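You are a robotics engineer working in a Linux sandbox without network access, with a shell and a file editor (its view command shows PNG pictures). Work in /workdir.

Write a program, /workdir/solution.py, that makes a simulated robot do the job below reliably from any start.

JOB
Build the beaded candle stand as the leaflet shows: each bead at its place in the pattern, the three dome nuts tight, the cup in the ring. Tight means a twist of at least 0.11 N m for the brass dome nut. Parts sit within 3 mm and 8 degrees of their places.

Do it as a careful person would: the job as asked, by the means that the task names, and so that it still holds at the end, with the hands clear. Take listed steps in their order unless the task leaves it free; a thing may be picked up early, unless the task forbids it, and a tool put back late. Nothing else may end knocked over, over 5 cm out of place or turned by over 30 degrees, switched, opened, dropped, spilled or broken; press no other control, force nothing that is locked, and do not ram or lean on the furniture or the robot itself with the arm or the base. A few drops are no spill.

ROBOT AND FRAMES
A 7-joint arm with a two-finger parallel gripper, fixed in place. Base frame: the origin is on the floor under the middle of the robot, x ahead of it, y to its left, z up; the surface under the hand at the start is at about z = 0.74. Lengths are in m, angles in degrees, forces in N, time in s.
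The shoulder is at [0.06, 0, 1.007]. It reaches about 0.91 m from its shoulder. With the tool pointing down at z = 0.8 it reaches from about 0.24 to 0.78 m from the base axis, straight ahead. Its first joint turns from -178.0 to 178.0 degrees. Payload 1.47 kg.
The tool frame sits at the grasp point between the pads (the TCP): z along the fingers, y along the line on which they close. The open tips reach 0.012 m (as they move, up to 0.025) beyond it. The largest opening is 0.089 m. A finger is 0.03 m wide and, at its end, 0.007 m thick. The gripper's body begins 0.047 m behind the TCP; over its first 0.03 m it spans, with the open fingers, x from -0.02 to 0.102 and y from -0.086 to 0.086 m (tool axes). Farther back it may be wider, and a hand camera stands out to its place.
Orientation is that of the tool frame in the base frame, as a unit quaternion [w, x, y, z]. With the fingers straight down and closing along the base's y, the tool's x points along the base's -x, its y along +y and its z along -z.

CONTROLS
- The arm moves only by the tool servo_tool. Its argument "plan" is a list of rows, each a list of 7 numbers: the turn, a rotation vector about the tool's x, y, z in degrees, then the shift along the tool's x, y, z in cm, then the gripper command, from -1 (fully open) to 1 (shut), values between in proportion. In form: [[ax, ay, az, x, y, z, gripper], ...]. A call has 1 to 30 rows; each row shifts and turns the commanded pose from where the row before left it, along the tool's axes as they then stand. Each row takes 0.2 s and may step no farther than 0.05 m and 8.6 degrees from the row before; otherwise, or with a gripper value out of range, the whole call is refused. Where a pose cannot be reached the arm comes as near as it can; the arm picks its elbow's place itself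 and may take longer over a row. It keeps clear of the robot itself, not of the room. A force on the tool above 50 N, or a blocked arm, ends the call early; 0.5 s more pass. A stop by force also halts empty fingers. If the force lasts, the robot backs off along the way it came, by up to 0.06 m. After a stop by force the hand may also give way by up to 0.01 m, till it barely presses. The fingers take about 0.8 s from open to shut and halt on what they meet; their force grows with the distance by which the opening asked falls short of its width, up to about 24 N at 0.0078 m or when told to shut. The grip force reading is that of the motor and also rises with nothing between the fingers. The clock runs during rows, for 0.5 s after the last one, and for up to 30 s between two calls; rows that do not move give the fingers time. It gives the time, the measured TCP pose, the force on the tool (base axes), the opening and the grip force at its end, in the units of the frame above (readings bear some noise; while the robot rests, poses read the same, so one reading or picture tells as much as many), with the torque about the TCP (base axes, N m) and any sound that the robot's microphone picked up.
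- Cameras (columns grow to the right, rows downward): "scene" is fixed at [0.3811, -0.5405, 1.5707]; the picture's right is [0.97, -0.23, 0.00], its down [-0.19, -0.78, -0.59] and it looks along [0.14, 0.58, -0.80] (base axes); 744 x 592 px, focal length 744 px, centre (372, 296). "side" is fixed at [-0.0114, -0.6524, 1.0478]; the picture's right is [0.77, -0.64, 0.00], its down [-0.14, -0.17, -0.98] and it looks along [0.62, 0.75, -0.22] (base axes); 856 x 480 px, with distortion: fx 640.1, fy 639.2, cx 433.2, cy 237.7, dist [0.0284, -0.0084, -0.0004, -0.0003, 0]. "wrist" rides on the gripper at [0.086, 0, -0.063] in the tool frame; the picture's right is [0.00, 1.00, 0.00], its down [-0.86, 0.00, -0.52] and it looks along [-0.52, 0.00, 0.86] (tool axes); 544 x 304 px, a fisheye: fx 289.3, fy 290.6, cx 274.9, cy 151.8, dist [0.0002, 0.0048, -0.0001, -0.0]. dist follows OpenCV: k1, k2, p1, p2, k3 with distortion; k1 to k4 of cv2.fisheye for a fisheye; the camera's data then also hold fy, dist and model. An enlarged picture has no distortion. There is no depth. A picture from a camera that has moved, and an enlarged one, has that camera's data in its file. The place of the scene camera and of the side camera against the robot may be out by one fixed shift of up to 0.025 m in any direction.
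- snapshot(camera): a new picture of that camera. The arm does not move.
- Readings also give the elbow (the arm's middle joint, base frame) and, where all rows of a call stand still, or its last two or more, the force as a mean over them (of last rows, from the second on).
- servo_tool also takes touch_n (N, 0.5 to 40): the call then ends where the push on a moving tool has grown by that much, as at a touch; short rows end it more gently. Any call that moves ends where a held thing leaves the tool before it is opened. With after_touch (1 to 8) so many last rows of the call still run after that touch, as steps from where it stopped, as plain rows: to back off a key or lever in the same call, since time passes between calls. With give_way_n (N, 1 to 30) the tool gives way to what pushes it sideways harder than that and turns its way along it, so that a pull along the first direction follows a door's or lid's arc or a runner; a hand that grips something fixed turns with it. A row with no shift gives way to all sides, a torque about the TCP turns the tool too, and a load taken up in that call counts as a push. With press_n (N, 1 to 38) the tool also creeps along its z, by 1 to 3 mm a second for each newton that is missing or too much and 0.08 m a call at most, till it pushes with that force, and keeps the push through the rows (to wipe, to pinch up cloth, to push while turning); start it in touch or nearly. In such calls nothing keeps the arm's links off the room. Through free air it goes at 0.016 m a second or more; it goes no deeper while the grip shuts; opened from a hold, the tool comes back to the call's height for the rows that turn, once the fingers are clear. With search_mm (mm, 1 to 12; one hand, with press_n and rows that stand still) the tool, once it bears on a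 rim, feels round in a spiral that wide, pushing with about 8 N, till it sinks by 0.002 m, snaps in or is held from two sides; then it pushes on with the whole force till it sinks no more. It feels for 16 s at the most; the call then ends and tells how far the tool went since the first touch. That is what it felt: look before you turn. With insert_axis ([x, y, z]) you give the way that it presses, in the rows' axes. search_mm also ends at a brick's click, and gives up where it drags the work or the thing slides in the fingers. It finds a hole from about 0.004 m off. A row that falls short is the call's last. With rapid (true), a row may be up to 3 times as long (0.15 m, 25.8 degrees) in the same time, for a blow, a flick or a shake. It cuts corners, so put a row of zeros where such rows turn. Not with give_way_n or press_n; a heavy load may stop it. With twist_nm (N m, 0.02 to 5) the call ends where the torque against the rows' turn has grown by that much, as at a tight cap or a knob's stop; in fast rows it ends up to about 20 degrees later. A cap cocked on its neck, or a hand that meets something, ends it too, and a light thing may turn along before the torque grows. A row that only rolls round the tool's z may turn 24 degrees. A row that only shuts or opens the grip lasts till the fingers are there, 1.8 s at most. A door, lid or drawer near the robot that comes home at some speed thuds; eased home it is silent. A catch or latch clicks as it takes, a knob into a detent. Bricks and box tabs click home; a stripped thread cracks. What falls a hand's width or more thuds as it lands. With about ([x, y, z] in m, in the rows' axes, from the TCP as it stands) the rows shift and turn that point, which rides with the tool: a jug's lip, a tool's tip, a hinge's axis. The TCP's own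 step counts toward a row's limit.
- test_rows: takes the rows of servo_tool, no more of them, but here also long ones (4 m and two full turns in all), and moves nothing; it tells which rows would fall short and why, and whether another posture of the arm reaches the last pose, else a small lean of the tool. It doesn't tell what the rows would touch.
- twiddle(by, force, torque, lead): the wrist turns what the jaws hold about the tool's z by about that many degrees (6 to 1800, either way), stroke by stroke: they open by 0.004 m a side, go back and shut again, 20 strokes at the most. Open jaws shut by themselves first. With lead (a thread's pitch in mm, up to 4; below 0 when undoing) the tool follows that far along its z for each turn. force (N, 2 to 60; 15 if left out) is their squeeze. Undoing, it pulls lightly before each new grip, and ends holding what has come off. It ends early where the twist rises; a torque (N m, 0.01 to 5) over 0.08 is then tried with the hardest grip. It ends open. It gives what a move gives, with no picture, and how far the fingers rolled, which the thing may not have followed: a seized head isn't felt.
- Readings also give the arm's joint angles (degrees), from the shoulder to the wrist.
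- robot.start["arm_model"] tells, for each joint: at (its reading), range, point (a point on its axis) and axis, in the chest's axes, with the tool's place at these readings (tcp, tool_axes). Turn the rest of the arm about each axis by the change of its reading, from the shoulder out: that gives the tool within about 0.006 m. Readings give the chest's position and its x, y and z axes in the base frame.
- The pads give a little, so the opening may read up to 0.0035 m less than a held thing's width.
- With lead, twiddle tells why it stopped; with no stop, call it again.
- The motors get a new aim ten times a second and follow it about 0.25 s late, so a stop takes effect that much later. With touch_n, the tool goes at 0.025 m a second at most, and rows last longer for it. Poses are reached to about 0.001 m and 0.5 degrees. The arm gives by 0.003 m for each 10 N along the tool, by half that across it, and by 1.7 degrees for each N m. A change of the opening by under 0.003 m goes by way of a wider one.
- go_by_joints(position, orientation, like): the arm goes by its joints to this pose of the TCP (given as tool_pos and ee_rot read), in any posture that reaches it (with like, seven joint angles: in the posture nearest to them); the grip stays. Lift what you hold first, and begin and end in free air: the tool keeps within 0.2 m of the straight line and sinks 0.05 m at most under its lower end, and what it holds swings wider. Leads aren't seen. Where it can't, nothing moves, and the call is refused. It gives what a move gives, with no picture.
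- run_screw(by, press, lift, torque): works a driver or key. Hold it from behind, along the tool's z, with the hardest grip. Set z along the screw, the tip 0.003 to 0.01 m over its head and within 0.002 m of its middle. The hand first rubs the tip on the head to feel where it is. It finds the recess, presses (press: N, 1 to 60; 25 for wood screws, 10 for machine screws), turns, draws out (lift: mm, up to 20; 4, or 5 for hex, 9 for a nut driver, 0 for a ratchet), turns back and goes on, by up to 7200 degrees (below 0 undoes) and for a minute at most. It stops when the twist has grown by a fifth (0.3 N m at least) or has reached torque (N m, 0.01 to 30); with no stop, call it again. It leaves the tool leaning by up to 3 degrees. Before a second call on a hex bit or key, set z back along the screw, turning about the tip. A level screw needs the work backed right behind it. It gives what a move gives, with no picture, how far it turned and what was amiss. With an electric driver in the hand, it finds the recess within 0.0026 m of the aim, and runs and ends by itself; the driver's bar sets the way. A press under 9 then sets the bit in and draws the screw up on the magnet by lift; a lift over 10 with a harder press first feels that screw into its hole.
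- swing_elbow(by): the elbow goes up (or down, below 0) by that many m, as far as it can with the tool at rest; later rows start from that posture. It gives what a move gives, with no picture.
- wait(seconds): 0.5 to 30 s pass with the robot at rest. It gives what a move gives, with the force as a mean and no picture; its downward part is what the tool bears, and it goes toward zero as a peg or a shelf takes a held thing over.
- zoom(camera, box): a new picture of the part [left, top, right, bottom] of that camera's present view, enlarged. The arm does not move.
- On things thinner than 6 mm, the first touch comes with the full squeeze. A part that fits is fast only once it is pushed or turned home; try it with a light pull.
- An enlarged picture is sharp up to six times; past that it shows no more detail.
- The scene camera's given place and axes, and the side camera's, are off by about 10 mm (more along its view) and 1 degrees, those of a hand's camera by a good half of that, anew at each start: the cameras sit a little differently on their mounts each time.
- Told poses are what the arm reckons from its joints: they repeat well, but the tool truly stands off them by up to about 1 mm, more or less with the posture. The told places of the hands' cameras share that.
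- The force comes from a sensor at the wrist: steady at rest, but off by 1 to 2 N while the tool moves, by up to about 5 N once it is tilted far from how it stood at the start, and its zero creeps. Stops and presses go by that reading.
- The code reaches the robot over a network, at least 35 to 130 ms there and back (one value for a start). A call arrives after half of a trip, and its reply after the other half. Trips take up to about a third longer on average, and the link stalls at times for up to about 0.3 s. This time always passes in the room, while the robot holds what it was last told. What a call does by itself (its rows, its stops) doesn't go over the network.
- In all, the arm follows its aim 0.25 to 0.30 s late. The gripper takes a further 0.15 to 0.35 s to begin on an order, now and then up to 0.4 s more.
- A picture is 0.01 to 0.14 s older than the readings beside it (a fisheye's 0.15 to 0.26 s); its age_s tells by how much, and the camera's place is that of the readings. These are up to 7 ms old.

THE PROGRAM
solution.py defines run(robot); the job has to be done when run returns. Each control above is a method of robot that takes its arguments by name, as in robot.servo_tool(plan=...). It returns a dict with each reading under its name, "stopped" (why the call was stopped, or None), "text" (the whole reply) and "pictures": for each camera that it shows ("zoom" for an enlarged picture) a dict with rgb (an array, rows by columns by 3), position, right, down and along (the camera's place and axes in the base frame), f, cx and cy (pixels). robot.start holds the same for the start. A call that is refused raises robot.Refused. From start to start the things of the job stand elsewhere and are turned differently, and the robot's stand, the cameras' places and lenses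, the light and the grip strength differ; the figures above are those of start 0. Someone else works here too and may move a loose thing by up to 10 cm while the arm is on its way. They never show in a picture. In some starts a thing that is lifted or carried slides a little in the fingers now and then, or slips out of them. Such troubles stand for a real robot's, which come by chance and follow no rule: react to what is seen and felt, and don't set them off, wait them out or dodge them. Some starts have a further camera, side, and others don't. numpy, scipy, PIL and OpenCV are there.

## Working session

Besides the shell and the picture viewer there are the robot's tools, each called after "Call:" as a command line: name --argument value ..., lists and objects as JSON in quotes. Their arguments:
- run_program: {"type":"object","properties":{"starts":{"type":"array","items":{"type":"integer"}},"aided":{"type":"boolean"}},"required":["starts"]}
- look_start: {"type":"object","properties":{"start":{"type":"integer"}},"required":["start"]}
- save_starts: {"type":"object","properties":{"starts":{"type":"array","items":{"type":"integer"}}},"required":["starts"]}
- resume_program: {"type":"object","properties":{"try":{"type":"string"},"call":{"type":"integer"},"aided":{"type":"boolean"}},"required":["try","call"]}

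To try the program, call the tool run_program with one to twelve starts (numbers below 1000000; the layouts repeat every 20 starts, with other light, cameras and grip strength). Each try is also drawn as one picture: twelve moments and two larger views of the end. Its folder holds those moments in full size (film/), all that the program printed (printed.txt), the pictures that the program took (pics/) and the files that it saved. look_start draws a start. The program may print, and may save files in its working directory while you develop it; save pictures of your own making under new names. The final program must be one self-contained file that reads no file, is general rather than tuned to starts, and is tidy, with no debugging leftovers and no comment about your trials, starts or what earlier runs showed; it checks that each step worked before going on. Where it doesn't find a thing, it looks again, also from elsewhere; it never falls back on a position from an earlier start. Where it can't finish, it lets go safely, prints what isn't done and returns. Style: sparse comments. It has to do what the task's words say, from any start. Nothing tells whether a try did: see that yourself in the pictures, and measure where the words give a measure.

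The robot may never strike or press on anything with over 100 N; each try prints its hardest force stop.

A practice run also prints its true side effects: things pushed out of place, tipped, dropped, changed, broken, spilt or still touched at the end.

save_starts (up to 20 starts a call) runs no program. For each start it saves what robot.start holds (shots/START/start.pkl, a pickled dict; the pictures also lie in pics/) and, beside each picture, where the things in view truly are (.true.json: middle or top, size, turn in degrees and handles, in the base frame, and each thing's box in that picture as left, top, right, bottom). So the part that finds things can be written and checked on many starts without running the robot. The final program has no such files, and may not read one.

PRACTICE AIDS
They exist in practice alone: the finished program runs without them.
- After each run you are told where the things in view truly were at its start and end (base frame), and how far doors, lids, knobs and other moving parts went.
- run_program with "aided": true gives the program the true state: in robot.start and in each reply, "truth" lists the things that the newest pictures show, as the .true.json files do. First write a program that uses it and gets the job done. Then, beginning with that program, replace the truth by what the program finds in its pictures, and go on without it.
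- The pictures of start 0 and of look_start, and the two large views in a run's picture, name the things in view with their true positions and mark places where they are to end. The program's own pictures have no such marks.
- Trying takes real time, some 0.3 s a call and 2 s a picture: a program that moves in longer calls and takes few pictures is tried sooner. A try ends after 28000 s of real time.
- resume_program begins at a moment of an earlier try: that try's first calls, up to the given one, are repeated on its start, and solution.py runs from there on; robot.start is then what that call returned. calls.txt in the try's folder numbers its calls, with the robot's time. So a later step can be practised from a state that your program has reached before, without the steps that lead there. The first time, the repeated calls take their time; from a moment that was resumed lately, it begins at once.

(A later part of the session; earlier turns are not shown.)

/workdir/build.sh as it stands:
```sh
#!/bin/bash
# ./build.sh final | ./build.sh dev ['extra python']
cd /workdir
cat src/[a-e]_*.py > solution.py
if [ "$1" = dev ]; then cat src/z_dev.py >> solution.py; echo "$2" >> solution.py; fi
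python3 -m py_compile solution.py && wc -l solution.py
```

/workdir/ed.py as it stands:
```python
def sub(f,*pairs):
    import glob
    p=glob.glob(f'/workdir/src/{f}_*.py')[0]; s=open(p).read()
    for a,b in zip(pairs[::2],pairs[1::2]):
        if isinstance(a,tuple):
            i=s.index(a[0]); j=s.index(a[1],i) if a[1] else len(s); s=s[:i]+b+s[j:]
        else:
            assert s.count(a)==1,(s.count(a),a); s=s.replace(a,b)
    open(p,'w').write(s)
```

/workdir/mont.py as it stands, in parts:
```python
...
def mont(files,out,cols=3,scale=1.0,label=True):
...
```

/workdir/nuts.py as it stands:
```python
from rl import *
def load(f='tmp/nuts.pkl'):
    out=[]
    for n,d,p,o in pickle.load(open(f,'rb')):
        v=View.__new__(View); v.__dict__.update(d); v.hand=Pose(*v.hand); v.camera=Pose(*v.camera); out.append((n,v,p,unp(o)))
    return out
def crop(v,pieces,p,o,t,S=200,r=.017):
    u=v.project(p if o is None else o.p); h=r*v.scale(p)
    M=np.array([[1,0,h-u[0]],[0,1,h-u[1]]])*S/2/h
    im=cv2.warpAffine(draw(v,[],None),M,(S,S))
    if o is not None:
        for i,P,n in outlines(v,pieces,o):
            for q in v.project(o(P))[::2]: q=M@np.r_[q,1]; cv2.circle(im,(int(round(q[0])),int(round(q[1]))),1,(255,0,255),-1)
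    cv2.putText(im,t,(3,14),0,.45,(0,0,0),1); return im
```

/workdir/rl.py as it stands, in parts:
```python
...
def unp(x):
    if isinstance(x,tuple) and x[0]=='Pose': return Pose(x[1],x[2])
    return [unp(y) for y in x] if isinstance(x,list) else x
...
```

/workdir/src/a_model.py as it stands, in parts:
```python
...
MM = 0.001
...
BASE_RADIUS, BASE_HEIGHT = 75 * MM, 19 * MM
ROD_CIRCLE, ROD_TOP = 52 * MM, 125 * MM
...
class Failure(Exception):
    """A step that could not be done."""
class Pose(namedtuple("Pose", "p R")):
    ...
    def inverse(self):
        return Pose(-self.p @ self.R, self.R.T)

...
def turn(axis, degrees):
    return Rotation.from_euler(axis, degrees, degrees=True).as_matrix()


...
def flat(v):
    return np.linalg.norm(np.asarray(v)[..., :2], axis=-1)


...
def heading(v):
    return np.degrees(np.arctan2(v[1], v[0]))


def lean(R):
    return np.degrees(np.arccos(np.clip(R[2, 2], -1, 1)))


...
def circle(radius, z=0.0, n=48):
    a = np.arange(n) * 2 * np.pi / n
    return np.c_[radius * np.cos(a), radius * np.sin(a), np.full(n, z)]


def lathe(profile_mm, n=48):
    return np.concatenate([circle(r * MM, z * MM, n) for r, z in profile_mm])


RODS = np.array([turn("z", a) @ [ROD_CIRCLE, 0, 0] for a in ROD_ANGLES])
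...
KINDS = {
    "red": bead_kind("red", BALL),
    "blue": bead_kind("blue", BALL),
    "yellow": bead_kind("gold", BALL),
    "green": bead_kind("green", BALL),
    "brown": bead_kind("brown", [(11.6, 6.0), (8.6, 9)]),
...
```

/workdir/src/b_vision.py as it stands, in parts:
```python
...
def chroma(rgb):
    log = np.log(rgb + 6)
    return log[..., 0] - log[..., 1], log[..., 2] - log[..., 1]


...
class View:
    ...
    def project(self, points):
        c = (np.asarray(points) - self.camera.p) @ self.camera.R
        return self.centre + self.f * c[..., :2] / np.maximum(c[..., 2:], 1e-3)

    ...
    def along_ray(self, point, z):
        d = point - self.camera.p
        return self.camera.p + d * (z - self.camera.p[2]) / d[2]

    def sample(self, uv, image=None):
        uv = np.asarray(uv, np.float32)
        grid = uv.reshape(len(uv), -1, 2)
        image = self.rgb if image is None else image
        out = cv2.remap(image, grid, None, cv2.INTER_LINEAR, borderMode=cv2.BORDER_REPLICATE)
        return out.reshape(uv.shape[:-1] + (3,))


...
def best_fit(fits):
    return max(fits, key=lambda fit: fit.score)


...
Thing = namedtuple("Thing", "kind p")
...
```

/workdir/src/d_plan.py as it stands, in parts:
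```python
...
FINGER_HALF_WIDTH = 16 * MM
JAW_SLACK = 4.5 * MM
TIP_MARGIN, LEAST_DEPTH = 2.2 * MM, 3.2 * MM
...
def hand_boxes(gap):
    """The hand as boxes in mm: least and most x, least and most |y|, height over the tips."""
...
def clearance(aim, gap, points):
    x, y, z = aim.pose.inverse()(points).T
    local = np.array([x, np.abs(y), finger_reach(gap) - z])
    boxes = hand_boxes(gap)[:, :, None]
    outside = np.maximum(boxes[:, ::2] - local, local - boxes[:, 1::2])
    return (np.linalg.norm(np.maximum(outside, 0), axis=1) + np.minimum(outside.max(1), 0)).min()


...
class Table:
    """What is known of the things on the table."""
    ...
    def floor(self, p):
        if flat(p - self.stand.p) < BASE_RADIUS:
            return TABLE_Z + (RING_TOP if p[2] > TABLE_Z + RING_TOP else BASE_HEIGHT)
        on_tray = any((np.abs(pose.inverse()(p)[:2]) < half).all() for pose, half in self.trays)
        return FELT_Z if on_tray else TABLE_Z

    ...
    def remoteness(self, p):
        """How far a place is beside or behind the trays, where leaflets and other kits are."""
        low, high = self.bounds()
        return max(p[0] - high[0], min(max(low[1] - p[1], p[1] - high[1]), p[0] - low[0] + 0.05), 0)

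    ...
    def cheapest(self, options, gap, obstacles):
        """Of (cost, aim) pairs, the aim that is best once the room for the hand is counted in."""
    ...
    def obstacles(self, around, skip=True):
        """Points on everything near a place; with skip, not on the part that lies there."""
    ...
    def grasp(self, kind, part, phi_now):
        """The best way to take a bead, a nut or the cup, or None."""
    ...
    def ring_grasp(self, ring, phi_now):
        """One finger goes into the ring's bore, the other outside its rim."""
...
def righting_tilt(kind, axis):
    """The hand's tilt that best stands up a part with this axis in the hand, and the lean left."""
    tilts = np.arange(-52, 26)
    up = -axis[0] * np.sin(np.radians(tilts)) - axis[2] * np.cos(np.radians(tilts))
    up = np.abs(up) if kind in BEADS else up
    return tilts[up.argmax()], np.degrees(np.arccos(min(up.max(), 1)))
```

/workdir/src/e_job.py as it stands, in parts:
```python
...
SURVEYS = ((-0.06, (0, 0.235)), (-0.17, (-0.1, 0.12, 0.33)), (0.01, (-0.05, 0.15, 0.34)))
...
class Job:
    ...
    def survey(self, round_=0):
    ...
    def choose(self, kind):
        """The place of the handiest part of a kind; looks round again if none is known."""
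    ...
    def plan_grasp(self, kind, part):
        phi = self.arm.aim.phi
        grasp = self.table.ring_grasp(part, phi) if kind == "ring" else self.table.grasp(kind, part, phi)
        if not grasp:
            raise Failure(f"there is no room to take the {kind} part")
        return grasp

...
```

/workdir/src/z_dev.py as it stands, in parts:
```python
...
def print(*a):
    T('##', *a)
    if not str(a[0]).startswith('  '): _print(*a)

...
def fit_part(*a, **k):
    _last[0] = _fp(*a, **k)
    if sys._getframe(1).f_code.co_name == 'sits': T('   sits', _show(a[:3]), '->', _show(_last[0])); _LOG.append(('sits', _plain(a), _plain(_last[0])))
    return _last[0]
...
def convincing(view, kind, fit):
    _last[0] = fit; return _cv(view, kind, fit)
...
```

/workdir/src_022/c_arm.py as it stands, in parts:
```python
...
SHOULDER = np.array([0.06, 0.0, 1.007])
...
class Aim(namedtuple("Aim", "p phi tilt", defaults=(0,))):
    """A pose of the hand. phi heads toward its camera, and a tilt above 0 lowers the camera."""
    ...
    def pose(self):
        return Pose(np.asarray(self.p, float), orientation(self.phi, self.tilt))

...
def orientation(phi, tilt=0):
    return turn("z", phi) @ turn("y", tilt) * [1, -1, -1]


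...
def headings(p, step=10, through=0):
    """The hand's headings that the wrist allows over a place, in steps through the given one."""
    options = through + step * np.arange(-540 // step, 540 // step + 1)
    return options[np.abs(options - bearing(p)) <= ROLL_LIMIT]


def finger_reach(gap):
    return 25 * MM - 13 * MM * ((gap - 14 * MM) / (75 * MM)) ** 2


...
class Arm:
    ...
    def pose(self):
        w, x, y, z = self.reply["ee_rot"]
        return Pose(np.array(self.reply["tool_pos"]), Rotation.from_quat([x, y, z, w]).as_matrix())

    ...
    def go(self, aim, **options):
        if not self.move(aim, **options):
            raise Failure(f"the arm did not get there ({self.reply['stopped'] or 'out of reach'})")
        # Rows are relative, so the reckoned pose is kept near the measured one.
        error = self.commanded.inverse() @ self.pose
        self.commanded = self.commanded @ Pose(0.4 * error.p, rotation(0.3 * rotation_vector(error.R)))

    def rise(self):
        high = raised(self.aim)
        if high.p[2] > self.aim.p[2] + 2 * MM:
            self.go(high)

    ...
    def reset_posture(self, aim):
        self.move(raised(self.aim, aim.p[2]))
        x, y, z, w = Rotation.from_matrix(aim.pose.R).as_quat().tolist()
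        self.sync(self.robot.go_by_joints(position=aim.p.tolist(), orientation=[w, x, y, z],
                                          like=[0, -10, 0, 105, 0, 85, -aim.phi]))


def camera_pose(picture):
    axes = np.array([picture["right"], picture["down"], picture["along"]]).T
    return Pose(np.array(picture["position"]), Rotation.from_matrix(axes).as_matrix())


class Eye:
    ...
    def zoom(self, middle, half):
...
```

View /workdir/tmp/m.png

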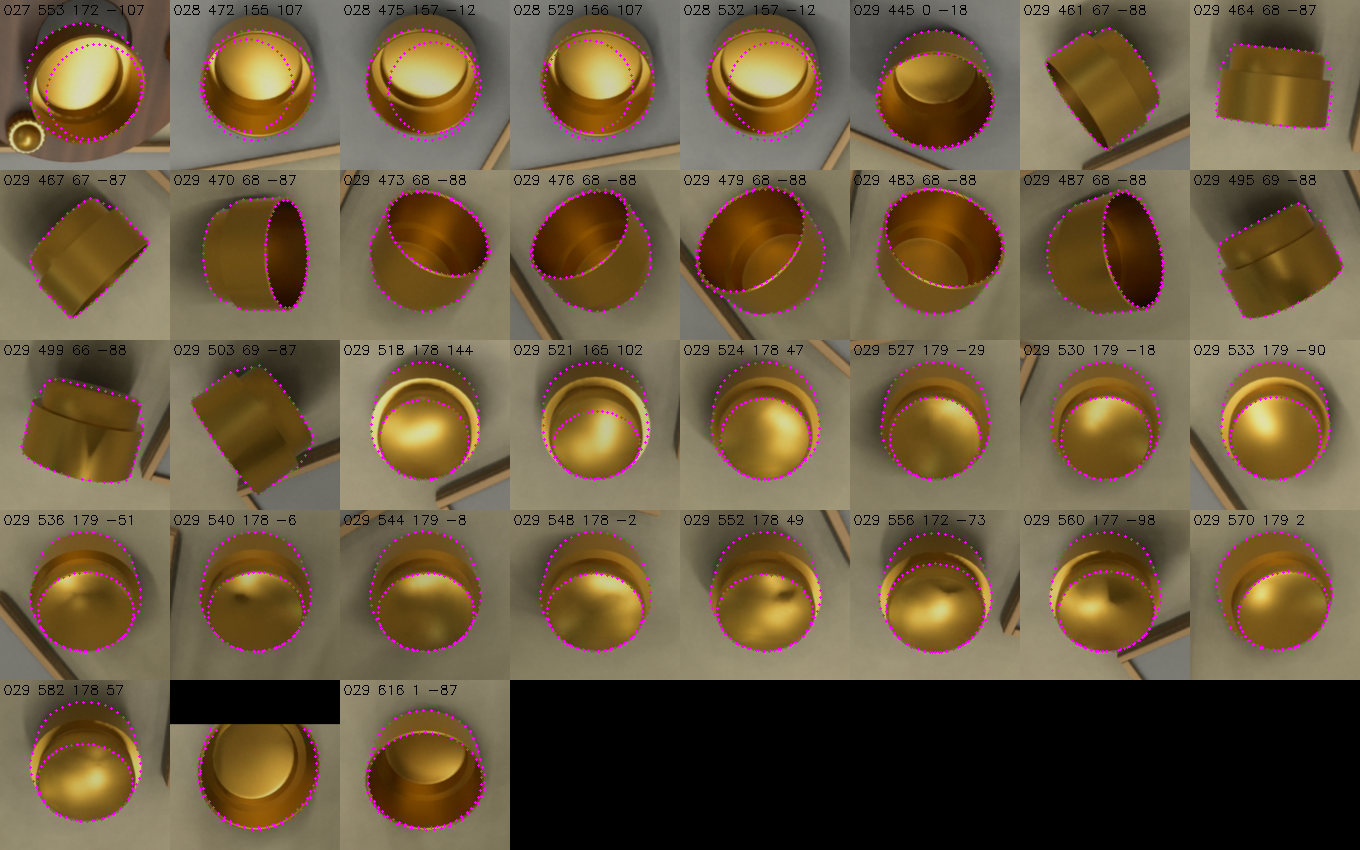

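```bash
cd /workdir && cat > t56.py <<'EOF'
from nuts import *
D=load('tmp/cups.pkl'); res=[]
for n,v,p,o in D:
    up=fit_part(v,"cup",Pose(p,np.eye(3)),(10,10,10,.3,.3,20),29.5*MM)
    dn=fit_part(v,"cup",Pose(v.along_ray(up.pose.p,p[2]),turn('y',180)),(3,3,1,.1,.1,.1),8*MM)
    sd=best_fit(fit_part(v,"cup",Pose(up.pose.p,turn('z',a)@turn('y',t)),(3,3,3,8,8,8),8*MM) for t in (25,68) for a in range(0,360,30))
    res.append((n,v,p,up,dn,sd))
fallen=lambda r:r[0][:3]=='029' and 450<r[1].n<600
def row(r): return f'{r[0]} {r[1].n} z{r[1].camera.p[2]:.2f} '+' | '.join(f'{f.score:.2f} {f.support.round(2)} {lean(f.pose.R):.0f}' for f in r[3:])
m=lambda r:r[3].score-max(r[4].score,r[5].score)
U=sorted([r for r in res if not fallen(r)],key=m)
for r in U[:10]: print(row(r))
print()
for r in sorted([r for r in res if fallen(r)],key=m)[-10:]: print(row(r))
EOF
python3 t56.py
```

```text
014/27 439 z1.16 -0.18 [0.49 0.13 0.  ] 0 | 0.34 [0.58 0.   0.55] 180 | 0.12 [0.77 0.15 0.  ] 23
014/27 500 z1.16 -0.17 [0.49 0.13 0.  ] 0 | 0.34 [0.58 0.   0.57] 180 | 0.12 [0.78 0.14 0.  ] 23
014/24 51 z1.14 -0.23 [0.4  0.17 0.  ] 0 | 0.28 [0.54 0.   0.55] 180 | 0.15 [0.8  0.15 0.  ] 26
014/27 58 z1.16 -0.18 [0.49 0.13 0.  ] 0 | 0.33 [0.57 0.   0.56] 180 | 0.13 [0.79 0.14 0.  ] 24
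014/27 562 z1.16 -0.13 [0.51 0.16 0.  ] 0 | 0.36 [0.58 0.   0.58] 180 | 0.12 [0.77 0.16 0.  ] 23
014/27 623 z1.16 -0.18 [0.5  0.12 0.  ] 0 | 0.31 [0.56 0.   0.55] 180 | 0.11 [0.76 0.15 0.  ] 23
014/24 185 z1.14 -0.18 [0.44 0.18 0.  ] 0 | 0.28 [0.55 0.   0.54] 180 | 0.14 [0.81 0.13 0.  ] 25
018/26 350 z1.17 -0.16 [0.6  0.04 0.  ] 0 | 0.30 [0.53 0.   0.57] 180 | 0.08 [0.84 0.05 0.  ] 24
014/27 137 z1.16 -0.17 [0.5  0.13 0.  ] 0 | 0.28 [0.54 0.   0.54] 180 | 0.14 [0.78 0.16 0.  ] 23
018/37 713 z1.16 0.17 [0.78 0.18 0.  ] 0 | 0.62 [0.73 0.   0.69] 180 | 0.49 [0.52 0.   0.77] 84

029/41 548 z0.89 -0.15 [0.4  0.25 0.  ] 0 | 0.67 [0.88 0.   0.59] 180 | -0.05 [0.35 0.   0.  ] 98
029/41 582 z0.89 -0.24 [0.41 0.15 0.  ] 0 | 0.57 [0.83 0.   0.54] 180 | 0.45 [0.57 0.   0.68] 105
029/41 461 z1.15 -0.45 [0.3  0.04 0.  ] 0 | -0.26 [0.09 0.   0.45] 180 | 0.35 [0.75 0.   0.  ] 67
029/41 495 z0.89 -0.52 [0.13 0.15 0.  ] 0 | -0.28 [0.09 0.   0.43] 180 | 0.19 [0.59 0.   0.  ] 67
029/41 527 z1.15 0.04 [0.83 0.01 0.  ] 0 | 0.71 [0.88 0.   0.63] 180 | 0.12 [0.76 0.16 0.  ] 7
029/41 530 z1.15 0.04 [0.83 0.01 0.  ] 0 | 0.69 [0.85 0.   0.64] 180 | 0.04 [0.75 0.09 0.  ] 8
029/41 533 z1.15 0.26 [0.78 0.28 0.  ] 1 | 0.76 [0.84 0.   0.72] 180 | 0.33 [0.77 0.36 0.  ] 3
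029/41 524 z1.15 0.13 [0.81 0.12 0.  ] 0 | 0.61 [0.86 0.   0.55] 180 | 0.25 [0.76 0.29 0.  ] 7
029/41 518 z1.15 0.08 [0.69 0.19 0.  ] 1 | 0.48 [0.75 0.   0.53] 180 | 0.27 [0.46 0.61 0.  ] 19
029/41 521 z1.15 0.07 [0.44 0.44 0.  ] 0 | 0.45 [0.7  0.   0.55] 180 | 0.35 [0.47 0.67 0.  ] 18
```

```bash
cd /workdir && cat >> t56.py <<'EOF'
print()
for r in [r for r in U if r[1].camera.p[2]<1.05][:6]: print(row(r))
def red(r):
    v,pose=r[1],r[3].pose
    pts=pose(np.concatenate([circle(q*MM,17*MM) for q in (17,19,21)]))
    d=flat(pts-v.camera.p); pts=pts[d>np.percentile(d,70)]
    a,b=chroma(v.sample(v.project(pts))); return np.median(a)
print(np.sort([red(r) for r in U]).round(2)[:30]); print(np.sort([red(r) for r in res if fallen(r)]).round(2))
for r in sorted(U,key=red)[:4]: print(row(r))
EOF
python3 t56.py | tail -n +23
```

```text
022/44 452 z0.92 0.53 [0.73 0.6  0.  ] 0 | 0.22 [0.44 0.   0.58] 180 | 0.58 [0.76 0.62 0.  ] 1
028/41 535 z0.89 0.70 [0.7 0.8 0. ] 1 | 0.10 [0.31 0.   0.59] 180 | 0.75 [0.72 0.83 0.  ] 1
014/29 522 z0.91 0.59 [0.71 0.67 0.  ] 0 | 0.22 [0.42 0.   0.6 ] 180 | 0.63 [0.72 0.71 0.  ] 1
018/22 432 z0.91 0.64 [0.73 0.71 0.  ] 0 | 0.15 [0.45 0.   0.49] 180 | 0.69 [0.74 0.75 0.  ] 1
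014/24 555 z0.90 0.64 [0.73 0.71 0.  ] 0 | 0.17 [0.4  0.   0.57] 180 | 0.69 [0.73 0.75 0.  ] 1
018/32 504 z0.92 0.58 [0.74 0.64 0.  ] 0 | 0.23 [0.43 0.   0.6 ] 180 | 0.62 [0.75 0.67 0.  ] 1
[0.23 0.28 0.28 0.28 0.28 0.28 0.28 0.29 0.29 0.3  0.3  0.31 0.35 0.44 0.44 0.46 0.47 0.47 0.47 0.47 0.48 0.49 0.49 0.49 0.5  0.5  0.5  0.5  0.5  0.5 ]
[0.06 0.06 0.19 0.24 0.25 0.25 0.25 0.25 0.25 0.26 0.26 0.27 0.28 0.28 0.29 0.29 0.29 0.3  0.3  0.3  0.3  0.3  0.3  0.3  0.3  0.3  0.31]
018/26 319 z1.17 0.10 [1. 0. 0.] 0 | 0.33 [0.83 0.   0.61] 180 | 0.14 [0.92 0.16 0.  ] 22
018/39 32 z1.16 0.15 [0.91 0.04 0.  ] 1 | 0.34 [0.8  0.   0.34] 180 | 0.15 [0.75 0.2  0.  ] 21
018/37 647 z1.16 0.08 [0.87 0.06 0.  ] 0 | 0.27 [0.68 0.   0.43] 180 | 0.19 [0.78 0.24 0.  ] 13
018/37 147 z1.16 0.08 [0.89 0.05 0.  ] 0 | 0.21 [0.67 0.   0.37] 180 | 0.11 [0.78 0.17 0.  ] 28
```

```bash
cd /workdir && cat > e3.py <<'EOF'
from ed import sub
sub('b',('    attitudes = [turn("z", angle) @ turn("y", tilt)\n                 for tilt in (20','    return best.pose if convincing(view, "cup"'),'''    tipped = [(turn("z", angle) @ turn("y", tilt), 8)
              for tilt in FALLEN_CUP_LEANS for angle in range(0, 360, 30)]
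    fallen = best_fit(fit_part(view, "cup", Pose(best.pose.p, R), (3, 3, 3) + (play,) * 3, 8 * MM)
                      for R, play in tipped + [(turn("y", 180), 0.1)])
    if fallen.score > best.score + 0.3 and convincing(view, "cup", fallen):
        best = fallen
''')
sub('a','FALLEN_NUT_LEANS = (90, 132)','FALLEN_NUT_LEANS, FALLEN_CUP_LEANS = (90, 132), (25, 68)')
sub('d','if abs(part.R[2, 2]) > 0.7','if part.R[2, 2] > 0.7')
EOF
python3 e3.py; grep "== step [2-9] \|== step 1[0-4]" runs/022_start45/trace.txt | cut -d' ' -f3,4,7,8,10-; ./build.sh dev 'RESUME=("022_start45",5); STOP=11; DROPS={"blue":[0.9,0.8],"yellow":[0.95,0.7],"red":[0.9,0.97]}'
```

```text
2 brown the front rod call 60
3 brown the front rod call 77
4 brown the back call 97
5 blue the front rod call 115
6 yellow the front rod call 132
7 red the back call 150
8 yellow the front rod call 170
9 red the front rod call 187
10 blue the back call 207
11 red the front rod call 225
12 blue the front rod call 256
13 yellow the back call 291
14 white the front rod call 308
1628 solution.py
```

Call:
resume_program --try "022_start45" --call 115

```text
start 45: the program ran to its end; ended at 262 s after 86 calls; force stops 0; side effects: none; picture: runs/030_start45/film.png
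truly, at the start (base frame, m): brown wooden bead middle [0.745, 0.094, 0.757], turned -10.0 degrees; brown wooden bead middle [0.433, 0.191, 0.749], turned -162.0 degrees; brown wooden bead middle [0.632, 0.135, 0.757], turned -90.0 degrees; red round bead middle [0.578, 0.078, 0.757], turned -90.0 degrees; yellow round bead middle [0.508, 0.21, 0.757], turned -67.0 degrees; blue round bead middle [0.578, 0.192, 0.757], turned -90.0 degrees; blue round bead middle [0.706, 0.204, 0.757], turned -33.0 degrees; red round bead middle [0.757, 0.149, 0.757], turned 18.0 degrees; yellow round bead middle [0.401, 0.125, 0.749], turned -82.0 degrees; yellow round bead middle [0.578, 0.135, 0.757], turned -90.0 degrees; blue round bead middle [0.749, 0.317, 0.749], turned 122.0 degrees; red round bead middle [0.686, 0.078, 0.757], turned -90.0 degrees; white faceted bead middle [0.621, 0.05, 0.757], turned -68.0 degrees; white faceted bead middle [0.686, 0.135, 0.757], turned -90.0 degrees; white faceted bead middle [0.651, 0.298, 0.749], turned -17.0 degrees; wooden top ring middle [0.692, -0.27, 0.762], turned -90.0 degrees
truly, at the end (base frame, m): brown wooden bead middle [0.66, -0.07, 0.768], turned -165.0 degrees; brown wooden bead middle [0.581, -0.115, 0.768], turned 128.0 degrees; brown wooden bead middle [0.582, -0.025, 0.768], turned -43.0 degrees; red round bead middle [0.578, 0.078, 0.757], turned -90.0 degrees; yellow round bead middle [0.508, 0.21, 0.757], turned -67.0 degrees; blue round bead middle [0.648, -0.05, 0.768], turned -70.0 degrees; blue round bead middle [0.706, 0.204, 0.757], turned -33.0 degrees; red round bead middle [0.757, 0.149, 0.757], turned 18.0 degrees; yellow round bead middle [0.401, 0.125, 0.749], turned -82.0 degrees; yellow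 round bead middle [0.578, 0.135, 0.757], turned -90.0 degrees; blue round bead middle [0.749, 0.317, 0.749], turned 122.0 degrees; red round bead middle [0.686, 0.078, 0.757], turned -90.0 degrees; white faceted bead middle [0.621, 0.05, 0.757], turned -68.0 degrees; white faceted bead middle [0.686, 0.135, 0.757], turned -90.0 degrees; white faceted bead middle [0.651, 0.298, 0.749], turned -17.0 degrees; wooden top ring middle [0.692, -0.27, 0.762], turned -90.0 degrees
DROP blue 0.9
blue bead on the front right rod: forced slip
blue bead on the front right rod: there is no room to take the blue part
blue bead on the front right rod: there is no room to take the blue part
blue bead on the front right rod: there is no room to take the blue part
blue bead on the front right rod: there is no room to take the blue part
Not done: blue bead on the front right rod; yellow bead on the front left rod; red bead on the back rod; yellow bead on the front right rod; red bead on the front left rod; blue bead on the back rod; red bead on the front right rod; blue bead on the front left rod; yellow bead on the back rod; white bead on the front right rod; white bead on the front left rod; white bead on the back rod; ring; dome nut on the front right rod; dome nut on the front left rod; dome nut on the back rod; cup
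```

```bash
cd /workdir && cat > e3.py <<'EOF'
from ed import sub
sub('d',('        column = lathe(','        for pose, half in self.trays:\n            for size'),'''        column = lathe([(4, z) for z in np.linspace(25, ROD_TOP / MM + 2, 18)], 6)
        points += [self.stand(rod + column) for rod in RODS]
        for kind, p in self.fitted:
            r, h = KINDS[kind].radius, KINDS[kind].half
            heights = np.linspace(BASE_HEIGHT - p[2], h, 8) if kind == "ring" else (-h / 2, h / 2, h)
            points += [self.stand(p + circle(r + MM, z, int(1.4 * r / MM))) for z in heights]
''')
EOF
python3 e3.py; ./build.sh dev; cat off.py | head -12; cat > t57.py <<'EOF'
from rl import *
import sys,time
c=pickle.load(open('runs/022_start45/ck.pkl','rb'))[int(sys.argv[1])]
t=Table()
for k,v in c['table'].items(): setattr(t,k,unp(v))
t.loose=[Thing(*x) for x in t.loose]; t.fitted=[Thing(*x) for x in t.fitted]
n=ok=0;t0=time.time()
for x in range(96,-97,-16):
    row=''
    for y in range(96,-97,-16):
        q=np.array([x,y,0])*MM
        if flat(RODS-q).min()<.023 or .07<flat(q)<.087 or flat(q)>.104: row+='       '; continue
        p=t.stand(q); p[2]=t.floor(p)+.009
        g=t.grasp('blue',Pose(p,np.eye(3)),0); n+=1; ok+=bool(g)
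        row+='   .   ' if not g else f'{g.aim.phi:4.0f}{g.aim.tilt:+3.0f}'
    print(row)
print(ok,n,(time.time()-t0)/n)
EOF
python3 t57.py 8
```

```text
1628 solution.py
import pickle,json,time,glob,mont
for f in sorted(glob.glob('/workdir/src/[a-e]_*.py')): exec(compile(open(f).read(),f,'exec'))
np.set_printoptions(suppress=True,linewidth=170,legacy='1.25')
M0=Rotation.from_matrix(np.array([[0,1,0],[-0.855,0,-0.5186],[-0.5186,0,0.855]]).T).as_matrix()
TOLD=Pose(np.array([0.0863,0,-0.064]),M0)
FIX10=Pose(TOLD.p+M0@[-0.00166,-0.00252,0.00926]+[0,0,0.001],M0@rotation([-0.01646,0.00039,-0.00299]))
def mk(p,r,mount=TOLD,gain=np.ones(3)):
    R=Rotation.from_matrix(np.array([p['right'],p['down'],p['along']]).T).as_matrix()
    return View(p,Pose(np.array(r['tool_pos']),R@M0.T),mount,gain)
def truth(s):
    T={}
    for c in ['scene','side','wrist']:
                              50 +5  30+10   .    -30+10 -50 +5                            
                60 +0  50 +5                                    -50 +5 -60 +0              
         80 +0  60 +0                                                  -60 +0 -80 +0       
         90 +0         50+10  70+10                      -70+10 -50+10        -90 +0       
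   .                   60+15  60+10   .             .    -60+10 -60+15               -10 +0
   .            70+10  60+10  60+25   .      .      .    -60+25 -60+10 -70+10          .   
  90+15         30+10   .      .      .      .      .      .      .    -30+10        -90+15
   .                                  .      .      .                                  .   
   .                                  .      .      .                                  .   
          .                 -160+10   .      .      .    120+10                 .          
        130+15   .                 -160+10-160+10-170+10                 .   -110+15       
               150+10 150+10                                   -150+10-150+10              
                             130 +0 -10 +0   0 +0  10 +0-130 +0                            
49 82 0.5071731311518971
```

```bash
cd /workdir && cat > tmp/x9.py <<'EOF'
STOP=0
def AFTER(s):
    a=s.arm; out=[]
    a.reset_posture(Aim(np.array([.42,-.13,.97]),-40))
    for phi,g in ((-40,.032),(50,.032),(50,.089),(50,.06),(-130,.089),(5,.032)):
        a.opening=g; a.go(Aim(np.array([.42,-.13,.97]),phi),rest=5)
        r=s.robot.zoom(camera='side',box=[310,0,560,200]); out.append((r['pictures']['zoom'],tuple(a.pose),a.gap))
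    pickle.dump(out,open('hand.pkl','wb'))
EOF
./build.sh dev "$(cat tmp/x9.py)"
```

```text
1635 solution.py
```

Call:
run_program --starts '[0]' --aided true

```text
start 0: the program ran to its end; ended at 28 s after 16 calls; force stops 0; side effects: none; picture: runs/031_start0/film.png
truly, at the start (base frame, m): brown wooden bead middle [0.79, 0.128, 0.757], turned -90.0 degrees; brown wooden bead middle [0.49, 0.112, 0.749], turned -55.0 degrees; brown wooden bead middle [0.682, 0.17, 0.757], turned -179.0 degrees; red round bead middle [0.632, 0.102, 0.757], turned 127.0 degrees; yellow round bead middle [0.434, 0.11, 0.749], turned -55.0 degrees; blue round bead middle [0.648, 0.361, 0.749], turned -157.0 degrees; blue round bead middle [0.719, 0.309, 0.749], turned 128.0 degrees; red round bead middle [0.79, 0.185, 0.757], turned -90.0 degrees; yellow round bead middle [0.574, 0.154, 0.757], turned 91.0 degrees; yellow round bead middle [0.627, 0.212, 0.757], turned 79.0 degrees; blue round bead middle [0.777, 0.259, 0.757], turned -179.0 degrees; red round bead middle [0.739, 0.102, 0.757], turned 67.0 degrees; white faceted bead middle [0.682, 0.128, 0.757], turned -90.0 degrees; white faceted bead middle [0.736, 0.185, 0.757], turned -90.0 degrees; white faceted bead middle [0.672, 0.27, 0.757], turned -170.0 degrees; wooden top ring middle [0.742, -0.22, 0.762], turned -90.0 degrees
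truly, at the end (base frame, m): brown wooden bead middle [0.79, 0.128, 0.757], turned -90.0 degrees; brown wooden bead middle [0.49, 0.112, 0.749], turned -55.0 degrees; brown wooden bead middle [0.682, 0.17, 0.757], turned -179.0 degrees; red round bead middle [0.632, 0.102, 0.757], turned 127.0 degrees; yellow round bead middle [0.434, 0.11, 0.749], turned -55.0 degrees; blue round bead middle [0.648, 0.361, 0.749], turned -157.0 degrees; blue round bead middle [0.719, 0.309, 0.749], turned 128.0 degrees; red round bead middle [0.79, 0.185, 0.757], turned -90.0 degrees; yellow round bead middle [0.574, 0.154, 0.757], turned 91.0 degrees; yellow round bead middle [0.627, 0.212, 0.757], turned 79.0 degrees; blue round bead middle [0.777, 0.259, 0.757], turned -179.0 degrees; red round bead middle [0.739, 0.102, 0.757], turned 67.0 degrees; white faceted bead middle [0.682, 0.128, 0.757], turned -90.0 degrees; white faceted bead middle [0.736, 0.185, 0.757], turned -90.0 degrees; white faceted bead middle [0.672, 0.27, 0.757], turned -170.0 degrees; wooden top ring middle [0.742, -0.22, 0.762], turned -90.0 degrees
The stand is built.
```

```bash
cd /workdir && cat > t58.py <<'EOF'
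from rl import *
import sys
D=pickle.load(open('runs/031_start0/hand.pkl','rb')); ims=[]
du=np.array(eval(sys.argv[1]))
for pic,pose,gap in D:
    pose=Pose(*pose); cam=camera_pose(pic); im=np.ascontiguousarray((255*(pic['rgb'][:,:,::-1]/255)**.55).astype(np.uint8))
    def pr(P): c=cam.inverse()(pose(P)); return pic['f']*c[:,:2]/c[:,2:]+[pic['cx'],pic['cy']]+du
    for b in hand_boxes(gap)[:-1]:
        for s in (1,-1):
            P=np.array([[x,s*y,finger_reach(gap)-z] for x in b[:2] for y in b[2:4] for z in b[4:]])
            cv2.polylines(im,[cv2.convexHull(pr(P).astype(np.float32)).round().astype(np.int32)],True,(255,0,255),1)
    ims.append(im)
print(im.shape,pic['f']/.69/1000)
mont.mont([ims[i] for i in (0,1,2,5)],'tmp/m.png',2,1)
EOF
python3 t58.py 0,0
```

```text
(479, 856, 3) 2.229855072463768
```

View /workdir/tmp/m.png

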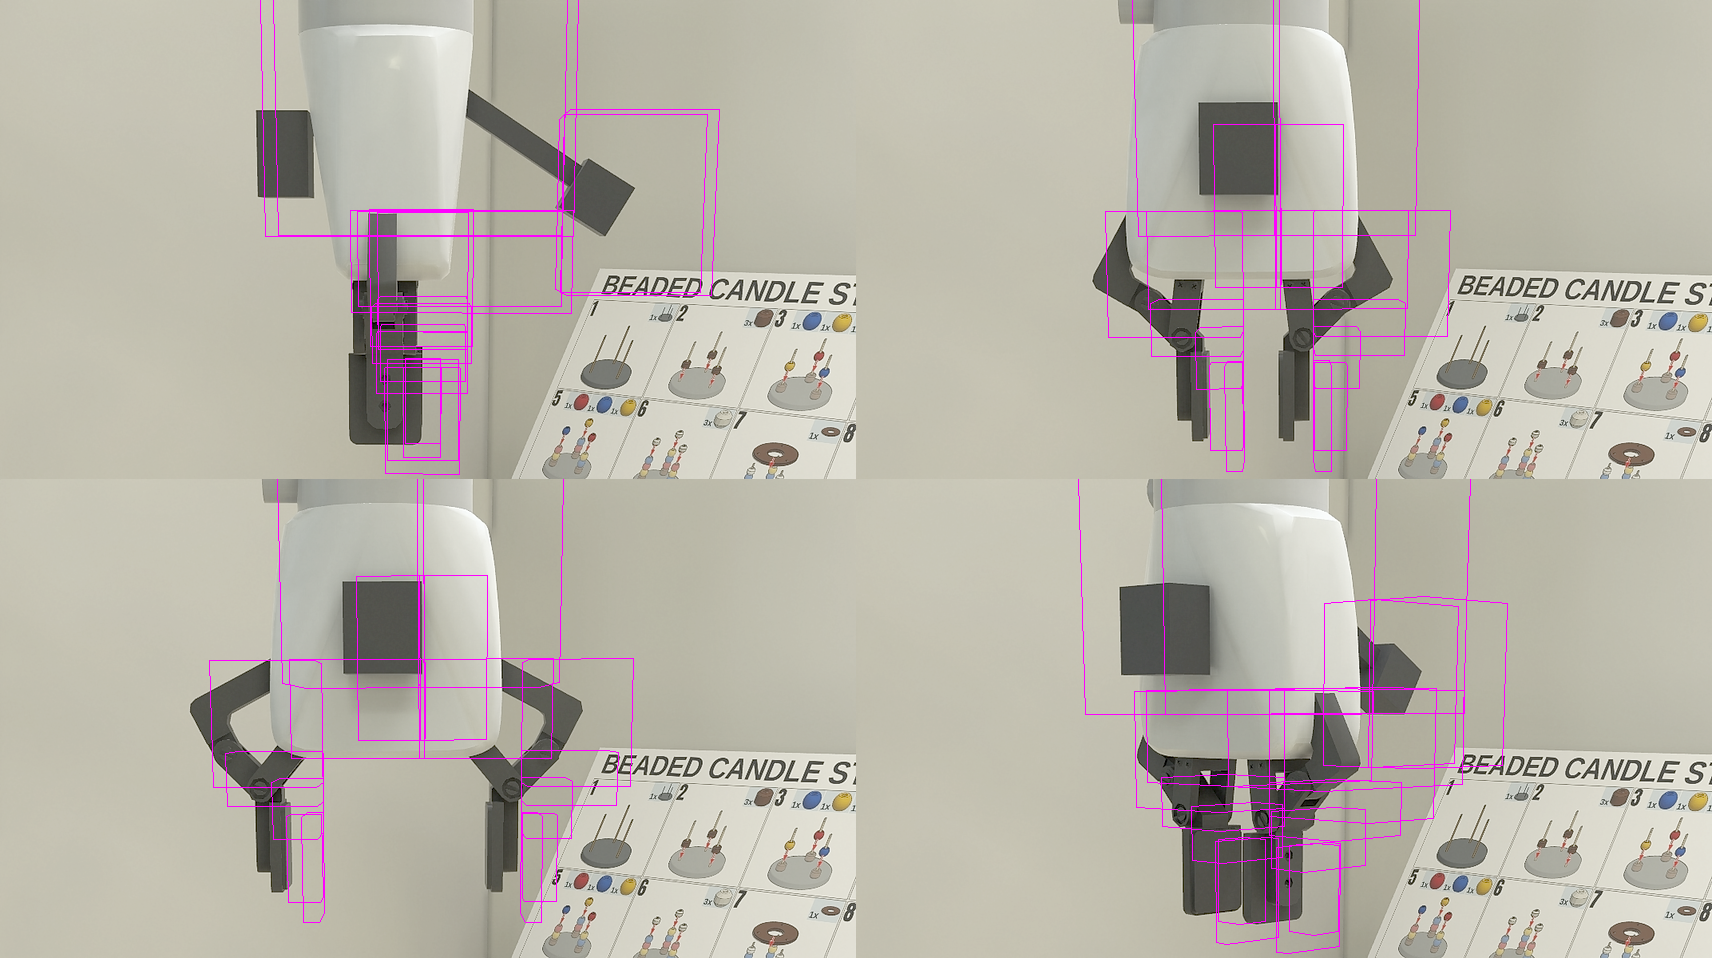

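```bash
cd /workdir && cat > e3.py <<'EOF'
from ed import sub
sub('d',('    g = gap / MM / 2\n','def clearance('),'''    g, body = gap / MM / 2, finger_reach(gap) / MM + 47
    return MM * np.array([
        [-16, 16, g, g + 7, 0, 45],
        [-8, 8, g, g + 14, 8, 45],
        [-16, 16, g - 5, g + 19, 36, 75],
        [-10, 10, g, g + 38, 48, 72],
        [-10, 10, g, min(g + 54, 90), 58, 105],
        [-26, 32, -1, 53, body, body + 18],
        [-30, 34, -1, 53, body + 18, body + 38],
        [-35, 38, -1, 53, body + 38, body + 70],
        [-60, 0, -1, 18, body + 38, body + 80],
        [0, 95, -1, 12, body + 40, body + 90],
        [66, 126, -1, 22, body + 6, body + 70],
        [-55, 55, -1, 55, body + 70, 350],
        [-125, 125, -1, 125, 210, 350]])


''','(4, z) for z in np.linspace(25, ROD_TOP / MM + 2, 18)], 6)','(3, z) for z in np.linspace(25, ROD_TOP / MM, 18)], 6)')
EOF
python3 e3.py; python3 t57.py 8; python3 t57.py 16; python3 - <<'EOF'
import pickle,glob,numpy as np
A=np.array([pickle.load(open(f,'rb'))[2]['eye'][1][1] for f in glob.glob('/workdir/runs/0[12][248]_*/ck.pkl') if 2 in pickle.load(open(f,'rb'))]); print(len(A),A.min(0),A.max(0))
EOF
```

```text
                            -120 +0  50 +0 150 +0-160 +0 120 +0                            
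                30 +0  30 +0                                    -30 +0 -30 +0              
         80 +0  40 +0                                                  -40 +0 -80 +0       
         90 +0        -60 +0 100 +0                     -100 +0  60 +0        -90 +0       
   .                  -40 +0 130 +0 140 +5       -140 +5-130 +0  40 +0               -10 +0
   .             0 +0 -10 +0 -20 +0 -10 +0   0 +0-160 +0  20 +0  10 +0   0 +0          .   
 -90-15         10 +0 -10 +5 -30 +0 -40 +0   0 +5  40 +0  30 +0  10 +5 -10 +0        -90+15
   .                                -80 +0-110 +0  80 +0                               .   
   .                               -100 +0 -70 +0 100 +0                             -90+20
        -90 +0              -150+10-120 +0 -90 +0 120 +0 -30-10                90 +0       
        100 +0 120 +0              -110 +0 -90 +0 110 +0              -120 +0-100 +0       
               130 +0 -30 +0                                     30 +0-130 +0              
                             -20 +0 -10 +0   0 +0  10 +0  20 +0                            
76 82 0.2936496705543704
                              70 +0  50 +0  30 +0 -50 +0 -70 +0                            
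                30 +0  30 +0                                    -30 +0 -30 +0              
         80 +0  40 +0                                                  -40 +0 -80 +0       
         90 +0        110 +0  70 +5                      -70 +5-110 +0        -90 +0       
  10 +0               -30 +0 -50 +0 -50-10         50-10  50 +0  30 +0               -10 +0
   .             0 +0 -20 +0 -20 +0 -10 +0   0 -5  10 +0  20 +0  20 +0   0 +0          .   
  90+15         50+10 -10 +5 -50+10 -10 +5   .     10 +5  50+10  10 +5 -50+10        -90+15
   .                                -70 +0-110 +0  70 +0                               .   
   .                               -100 +5 -90 +0 100 +5                             -90+20
         90 +0              -130+10-100 +0 -80 +0 100 +0 130+10               -90 +0       
        110 +0 120 +5              -130 +0 -80 +0 130 +0              -120 +5-110 +0       
               130 +0 150 +0                                   -150 +0-130 +0              
                             150 +0 -10 +0   0 +0  10 +0-150 +0                            
76 82 0.45287552112486307
36 [ 0.0760811  -0.00621781 -0.07803485] [ 0.09204319  0.00898022 -0.04557675]
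```

```bash
cd /workdir && cat > e3.py <<'EOF'
from ed import sub
sub('d','body + 6,','body + 4,',
('        options = []\n        for tilt in range(-40','        aim = self.cheapest(options, width + 2 * JAW_SLACK, self.obstacles(part.p))'),'''        options = []
        for tilt in range(-40, 26, 5):
            sine, cosine = np.sin(np.radians(tilt)), np.cos(np.radians(tilt))
            holds = []
            for shift, cost in SHIFT_COSTS.items():
                deepest = (height - FINGER_HALF_WIDTH * abs(sine) + shift * MM * sine) / cosine
                holds += [(cost + 2 * (wanted - depth) / MM, [shift * MM, 0, finger_reach(width) - depth])
                          for depth in min(wanted, deepest) - np.array([0, 3.4]) * MM
                          if depth >= min(LEAST_DEPTH, wanted)]
            for phi in headings(part.p, through=0 if upright else heading(part.R[:, 2])):
                R = orientation(phi, tilt)
                cost = 0.01 * abs(phi - phi_now) + 0.15 * abs(tilt)
                if upright:
                    cost += 12 * (tilt != 0)
                else:
                    cost += 0.6 * righting_tilt(kind, part.R[:, 2] @ R)[1]
                options += [(cost + extra, Aim(part.p - R @ local, phi, tilt)) for extra, local in holds]
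''','UPRIGHT = 12\n','''# How much it counts against a grasp that the part is so many mm off the pads' middle.
SHIFT_COSTS = {0: 0, 4: 3.2, -4: 3.2, 8: 6.4, -8: 6.4, 11: 30, -11: 30}
UPRIGHT = 12
''',
'''        """The best way to take a bead, a nut or the cup, or None."""
''','''        """The best way to take a part, or None."""
        if kind == "ring":
            return self.ring_grasp(part, phi_now)
''')
sub('e',('    def choose(','        self.arm.rise()\n        self.arm.opening = max('),'''    def choose(self, kind):
        """The place of the handiest part of a kind and a way to take it; looks round if need be."""
        table = self.table
        for round_ in range(len(SURVEYS) + 1):
            places = [t.p for t in table.loose if t.kind == kind]
            for place in sorted(places, key=lambda p: flat(p - SHOULDER) + 3 * table.remoteness(p)):
                grasp = table.grasp(kind, Pose(place, np.eye(3)), self.arm.aim.phi)
                if grasp:
                    return place, grasp
            if round_ < len(SURVEYS):
                self.survey(round_)
        raise Failure(f"no {kind} part is in sight that the hand can get at")

    # ---- taking parts

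    def look_closely(self, kind, place, grasp):
        """Goes over a part and gives its pose, or None if it is no longer there."""
''',
'''        part = self.look_closely(kind, self.choose(kind))
        if not part:
            return False
        aim, width = self.plan_grasp(kind, part)
''','''        part = self.look_closely(kind, *self.choose(kind))
        grasp = part and self.table.grasp(kind, part, self.arm.aim.phi)
        if not grasp:
            return False
        aim, width = grasp
''')
EOF
python3 e3.py; python3 t57.py 8 | tail -1;  ./build.sh dev 'RESUME=("022_start45",5); STOP=14; DROPS={"blue":[0.9,0.8],"yellow":[0.95,0.7],"red":[0.8,0.97]}'
```

```text
80 82 0.2925383782968288
1633 solution.py
```

Call:
resume_program --try "022_start45" --call 115

```text
start 45: the program ran to its end; ended at 1041 s after 672 calls; force stops 0; side effects: none; picture: runs/032_start45/film.png
truly, at the start (base frame, m): brown wooden bead middle [0.745, 0.094, 0.757], turned -10.0 degrees; brown wooden bead middle [0.433, 0.191, 0.749], turned -162.0 degrees; brown wooden bead middle [0.632, 0.135, 0.757], turned -90.0 degrees; red round bead middle [0.578, 0.078, 0.757], turned -90.0 degrees; yellow round bead middle [0.508, 0.21, 0.757], turned -67.0 degrees; blue round bead middle [0.578, 0.192, 0.757], turned -90.0 degrees; blue round bead middle [0.706, 0.204, 0.757], turned -33.0 degrees; red round bead middle [0.757, 0.149, 0.757], turned 18.0 degrees; yellow round bead middle [0.401, 0.125, 0.749], turned -82.0 degrees; yellow round bead middle [0.578, 0.135, 0.757], turned -90.0 degrees; blue round bead middle [0.749, 0.317, 0.749], turned 122.0 degrees; red round bead middle [0.686, 0.078, 0.757], turned -90.0 degrees; white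 faceted bead middle [0.621, 0.05, 0.757], turned -68.0 degrees; white faceted bead middle [0.686, 0.135, 0.757], turned -90.0 degrees; white faceted bead middle [0.651, 0.298, 0.749], turned -17.0 degrees; wooden top ring middle [0.692, -0.27, 0.762], turned -90.0 degrees
truly, at the end (base frame, m): brown wooden bead middle [0.659, -0.069, 0.768], turned -170.0 degrees; brown wooden bead middle [0.581, -0.114, 0.768], turned 128.0 degrees; brown wooden bead middle [0.581, -0.025, 0.768], turned -43.0 degrees; red round bead middle [0.582, -0.115, 0.822], turned 180.0 degrees; yellow round bead middle [0.582, -0.115, 0.804], turned -126.0 degrees; blue round bead middle [0.581, -0.115, 0.786], turned -2.0 degrees; blue round bead middle [0.659, -0.07, 0.804], turned 58.0 degrees; red round bead middle [0.66, -0.069, 0.786], turned -146.0 degrees; yellow round bead middle [0.58, -0.025, 0.786], turned -57.0 degrees; yellow round bead middle [0.659, -0.069, 0.822], turned -101.0 degrees; blue round bead middle [0.581, -0.024, 0.822], turned -145.0 degrees; red round bead middle [0.581, -0.025, 0.804], turned 158.0 degrees; white faceted bead middle [0.621, 0.05, 0.757], turned -68.0 degrees; white faceted bead middle [0.686, 0.135, 0.757], turned -90.0 degrees; white faceted bead middle [0.651, 0.298, 0.749], turned -17.0 degrees; wooden top ring middle [0.692, -0.27, 0.762], turned -90.0 degrees
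DROP blue 0.9
blue bead on the front right rod: forced slip
DROP blue 0.8
blue bead on the front right rod: forced slip
DROP yellow 0.95
yellow bead on the front left rod: forced slip
DROP yellow 0.7
yellow bead on the front left rod: forced slip
DROP red 0.8
red bead on the back rod: forced slip
DROP red 0.97
red bead on the back rod: forced slip
The stand is built.
```

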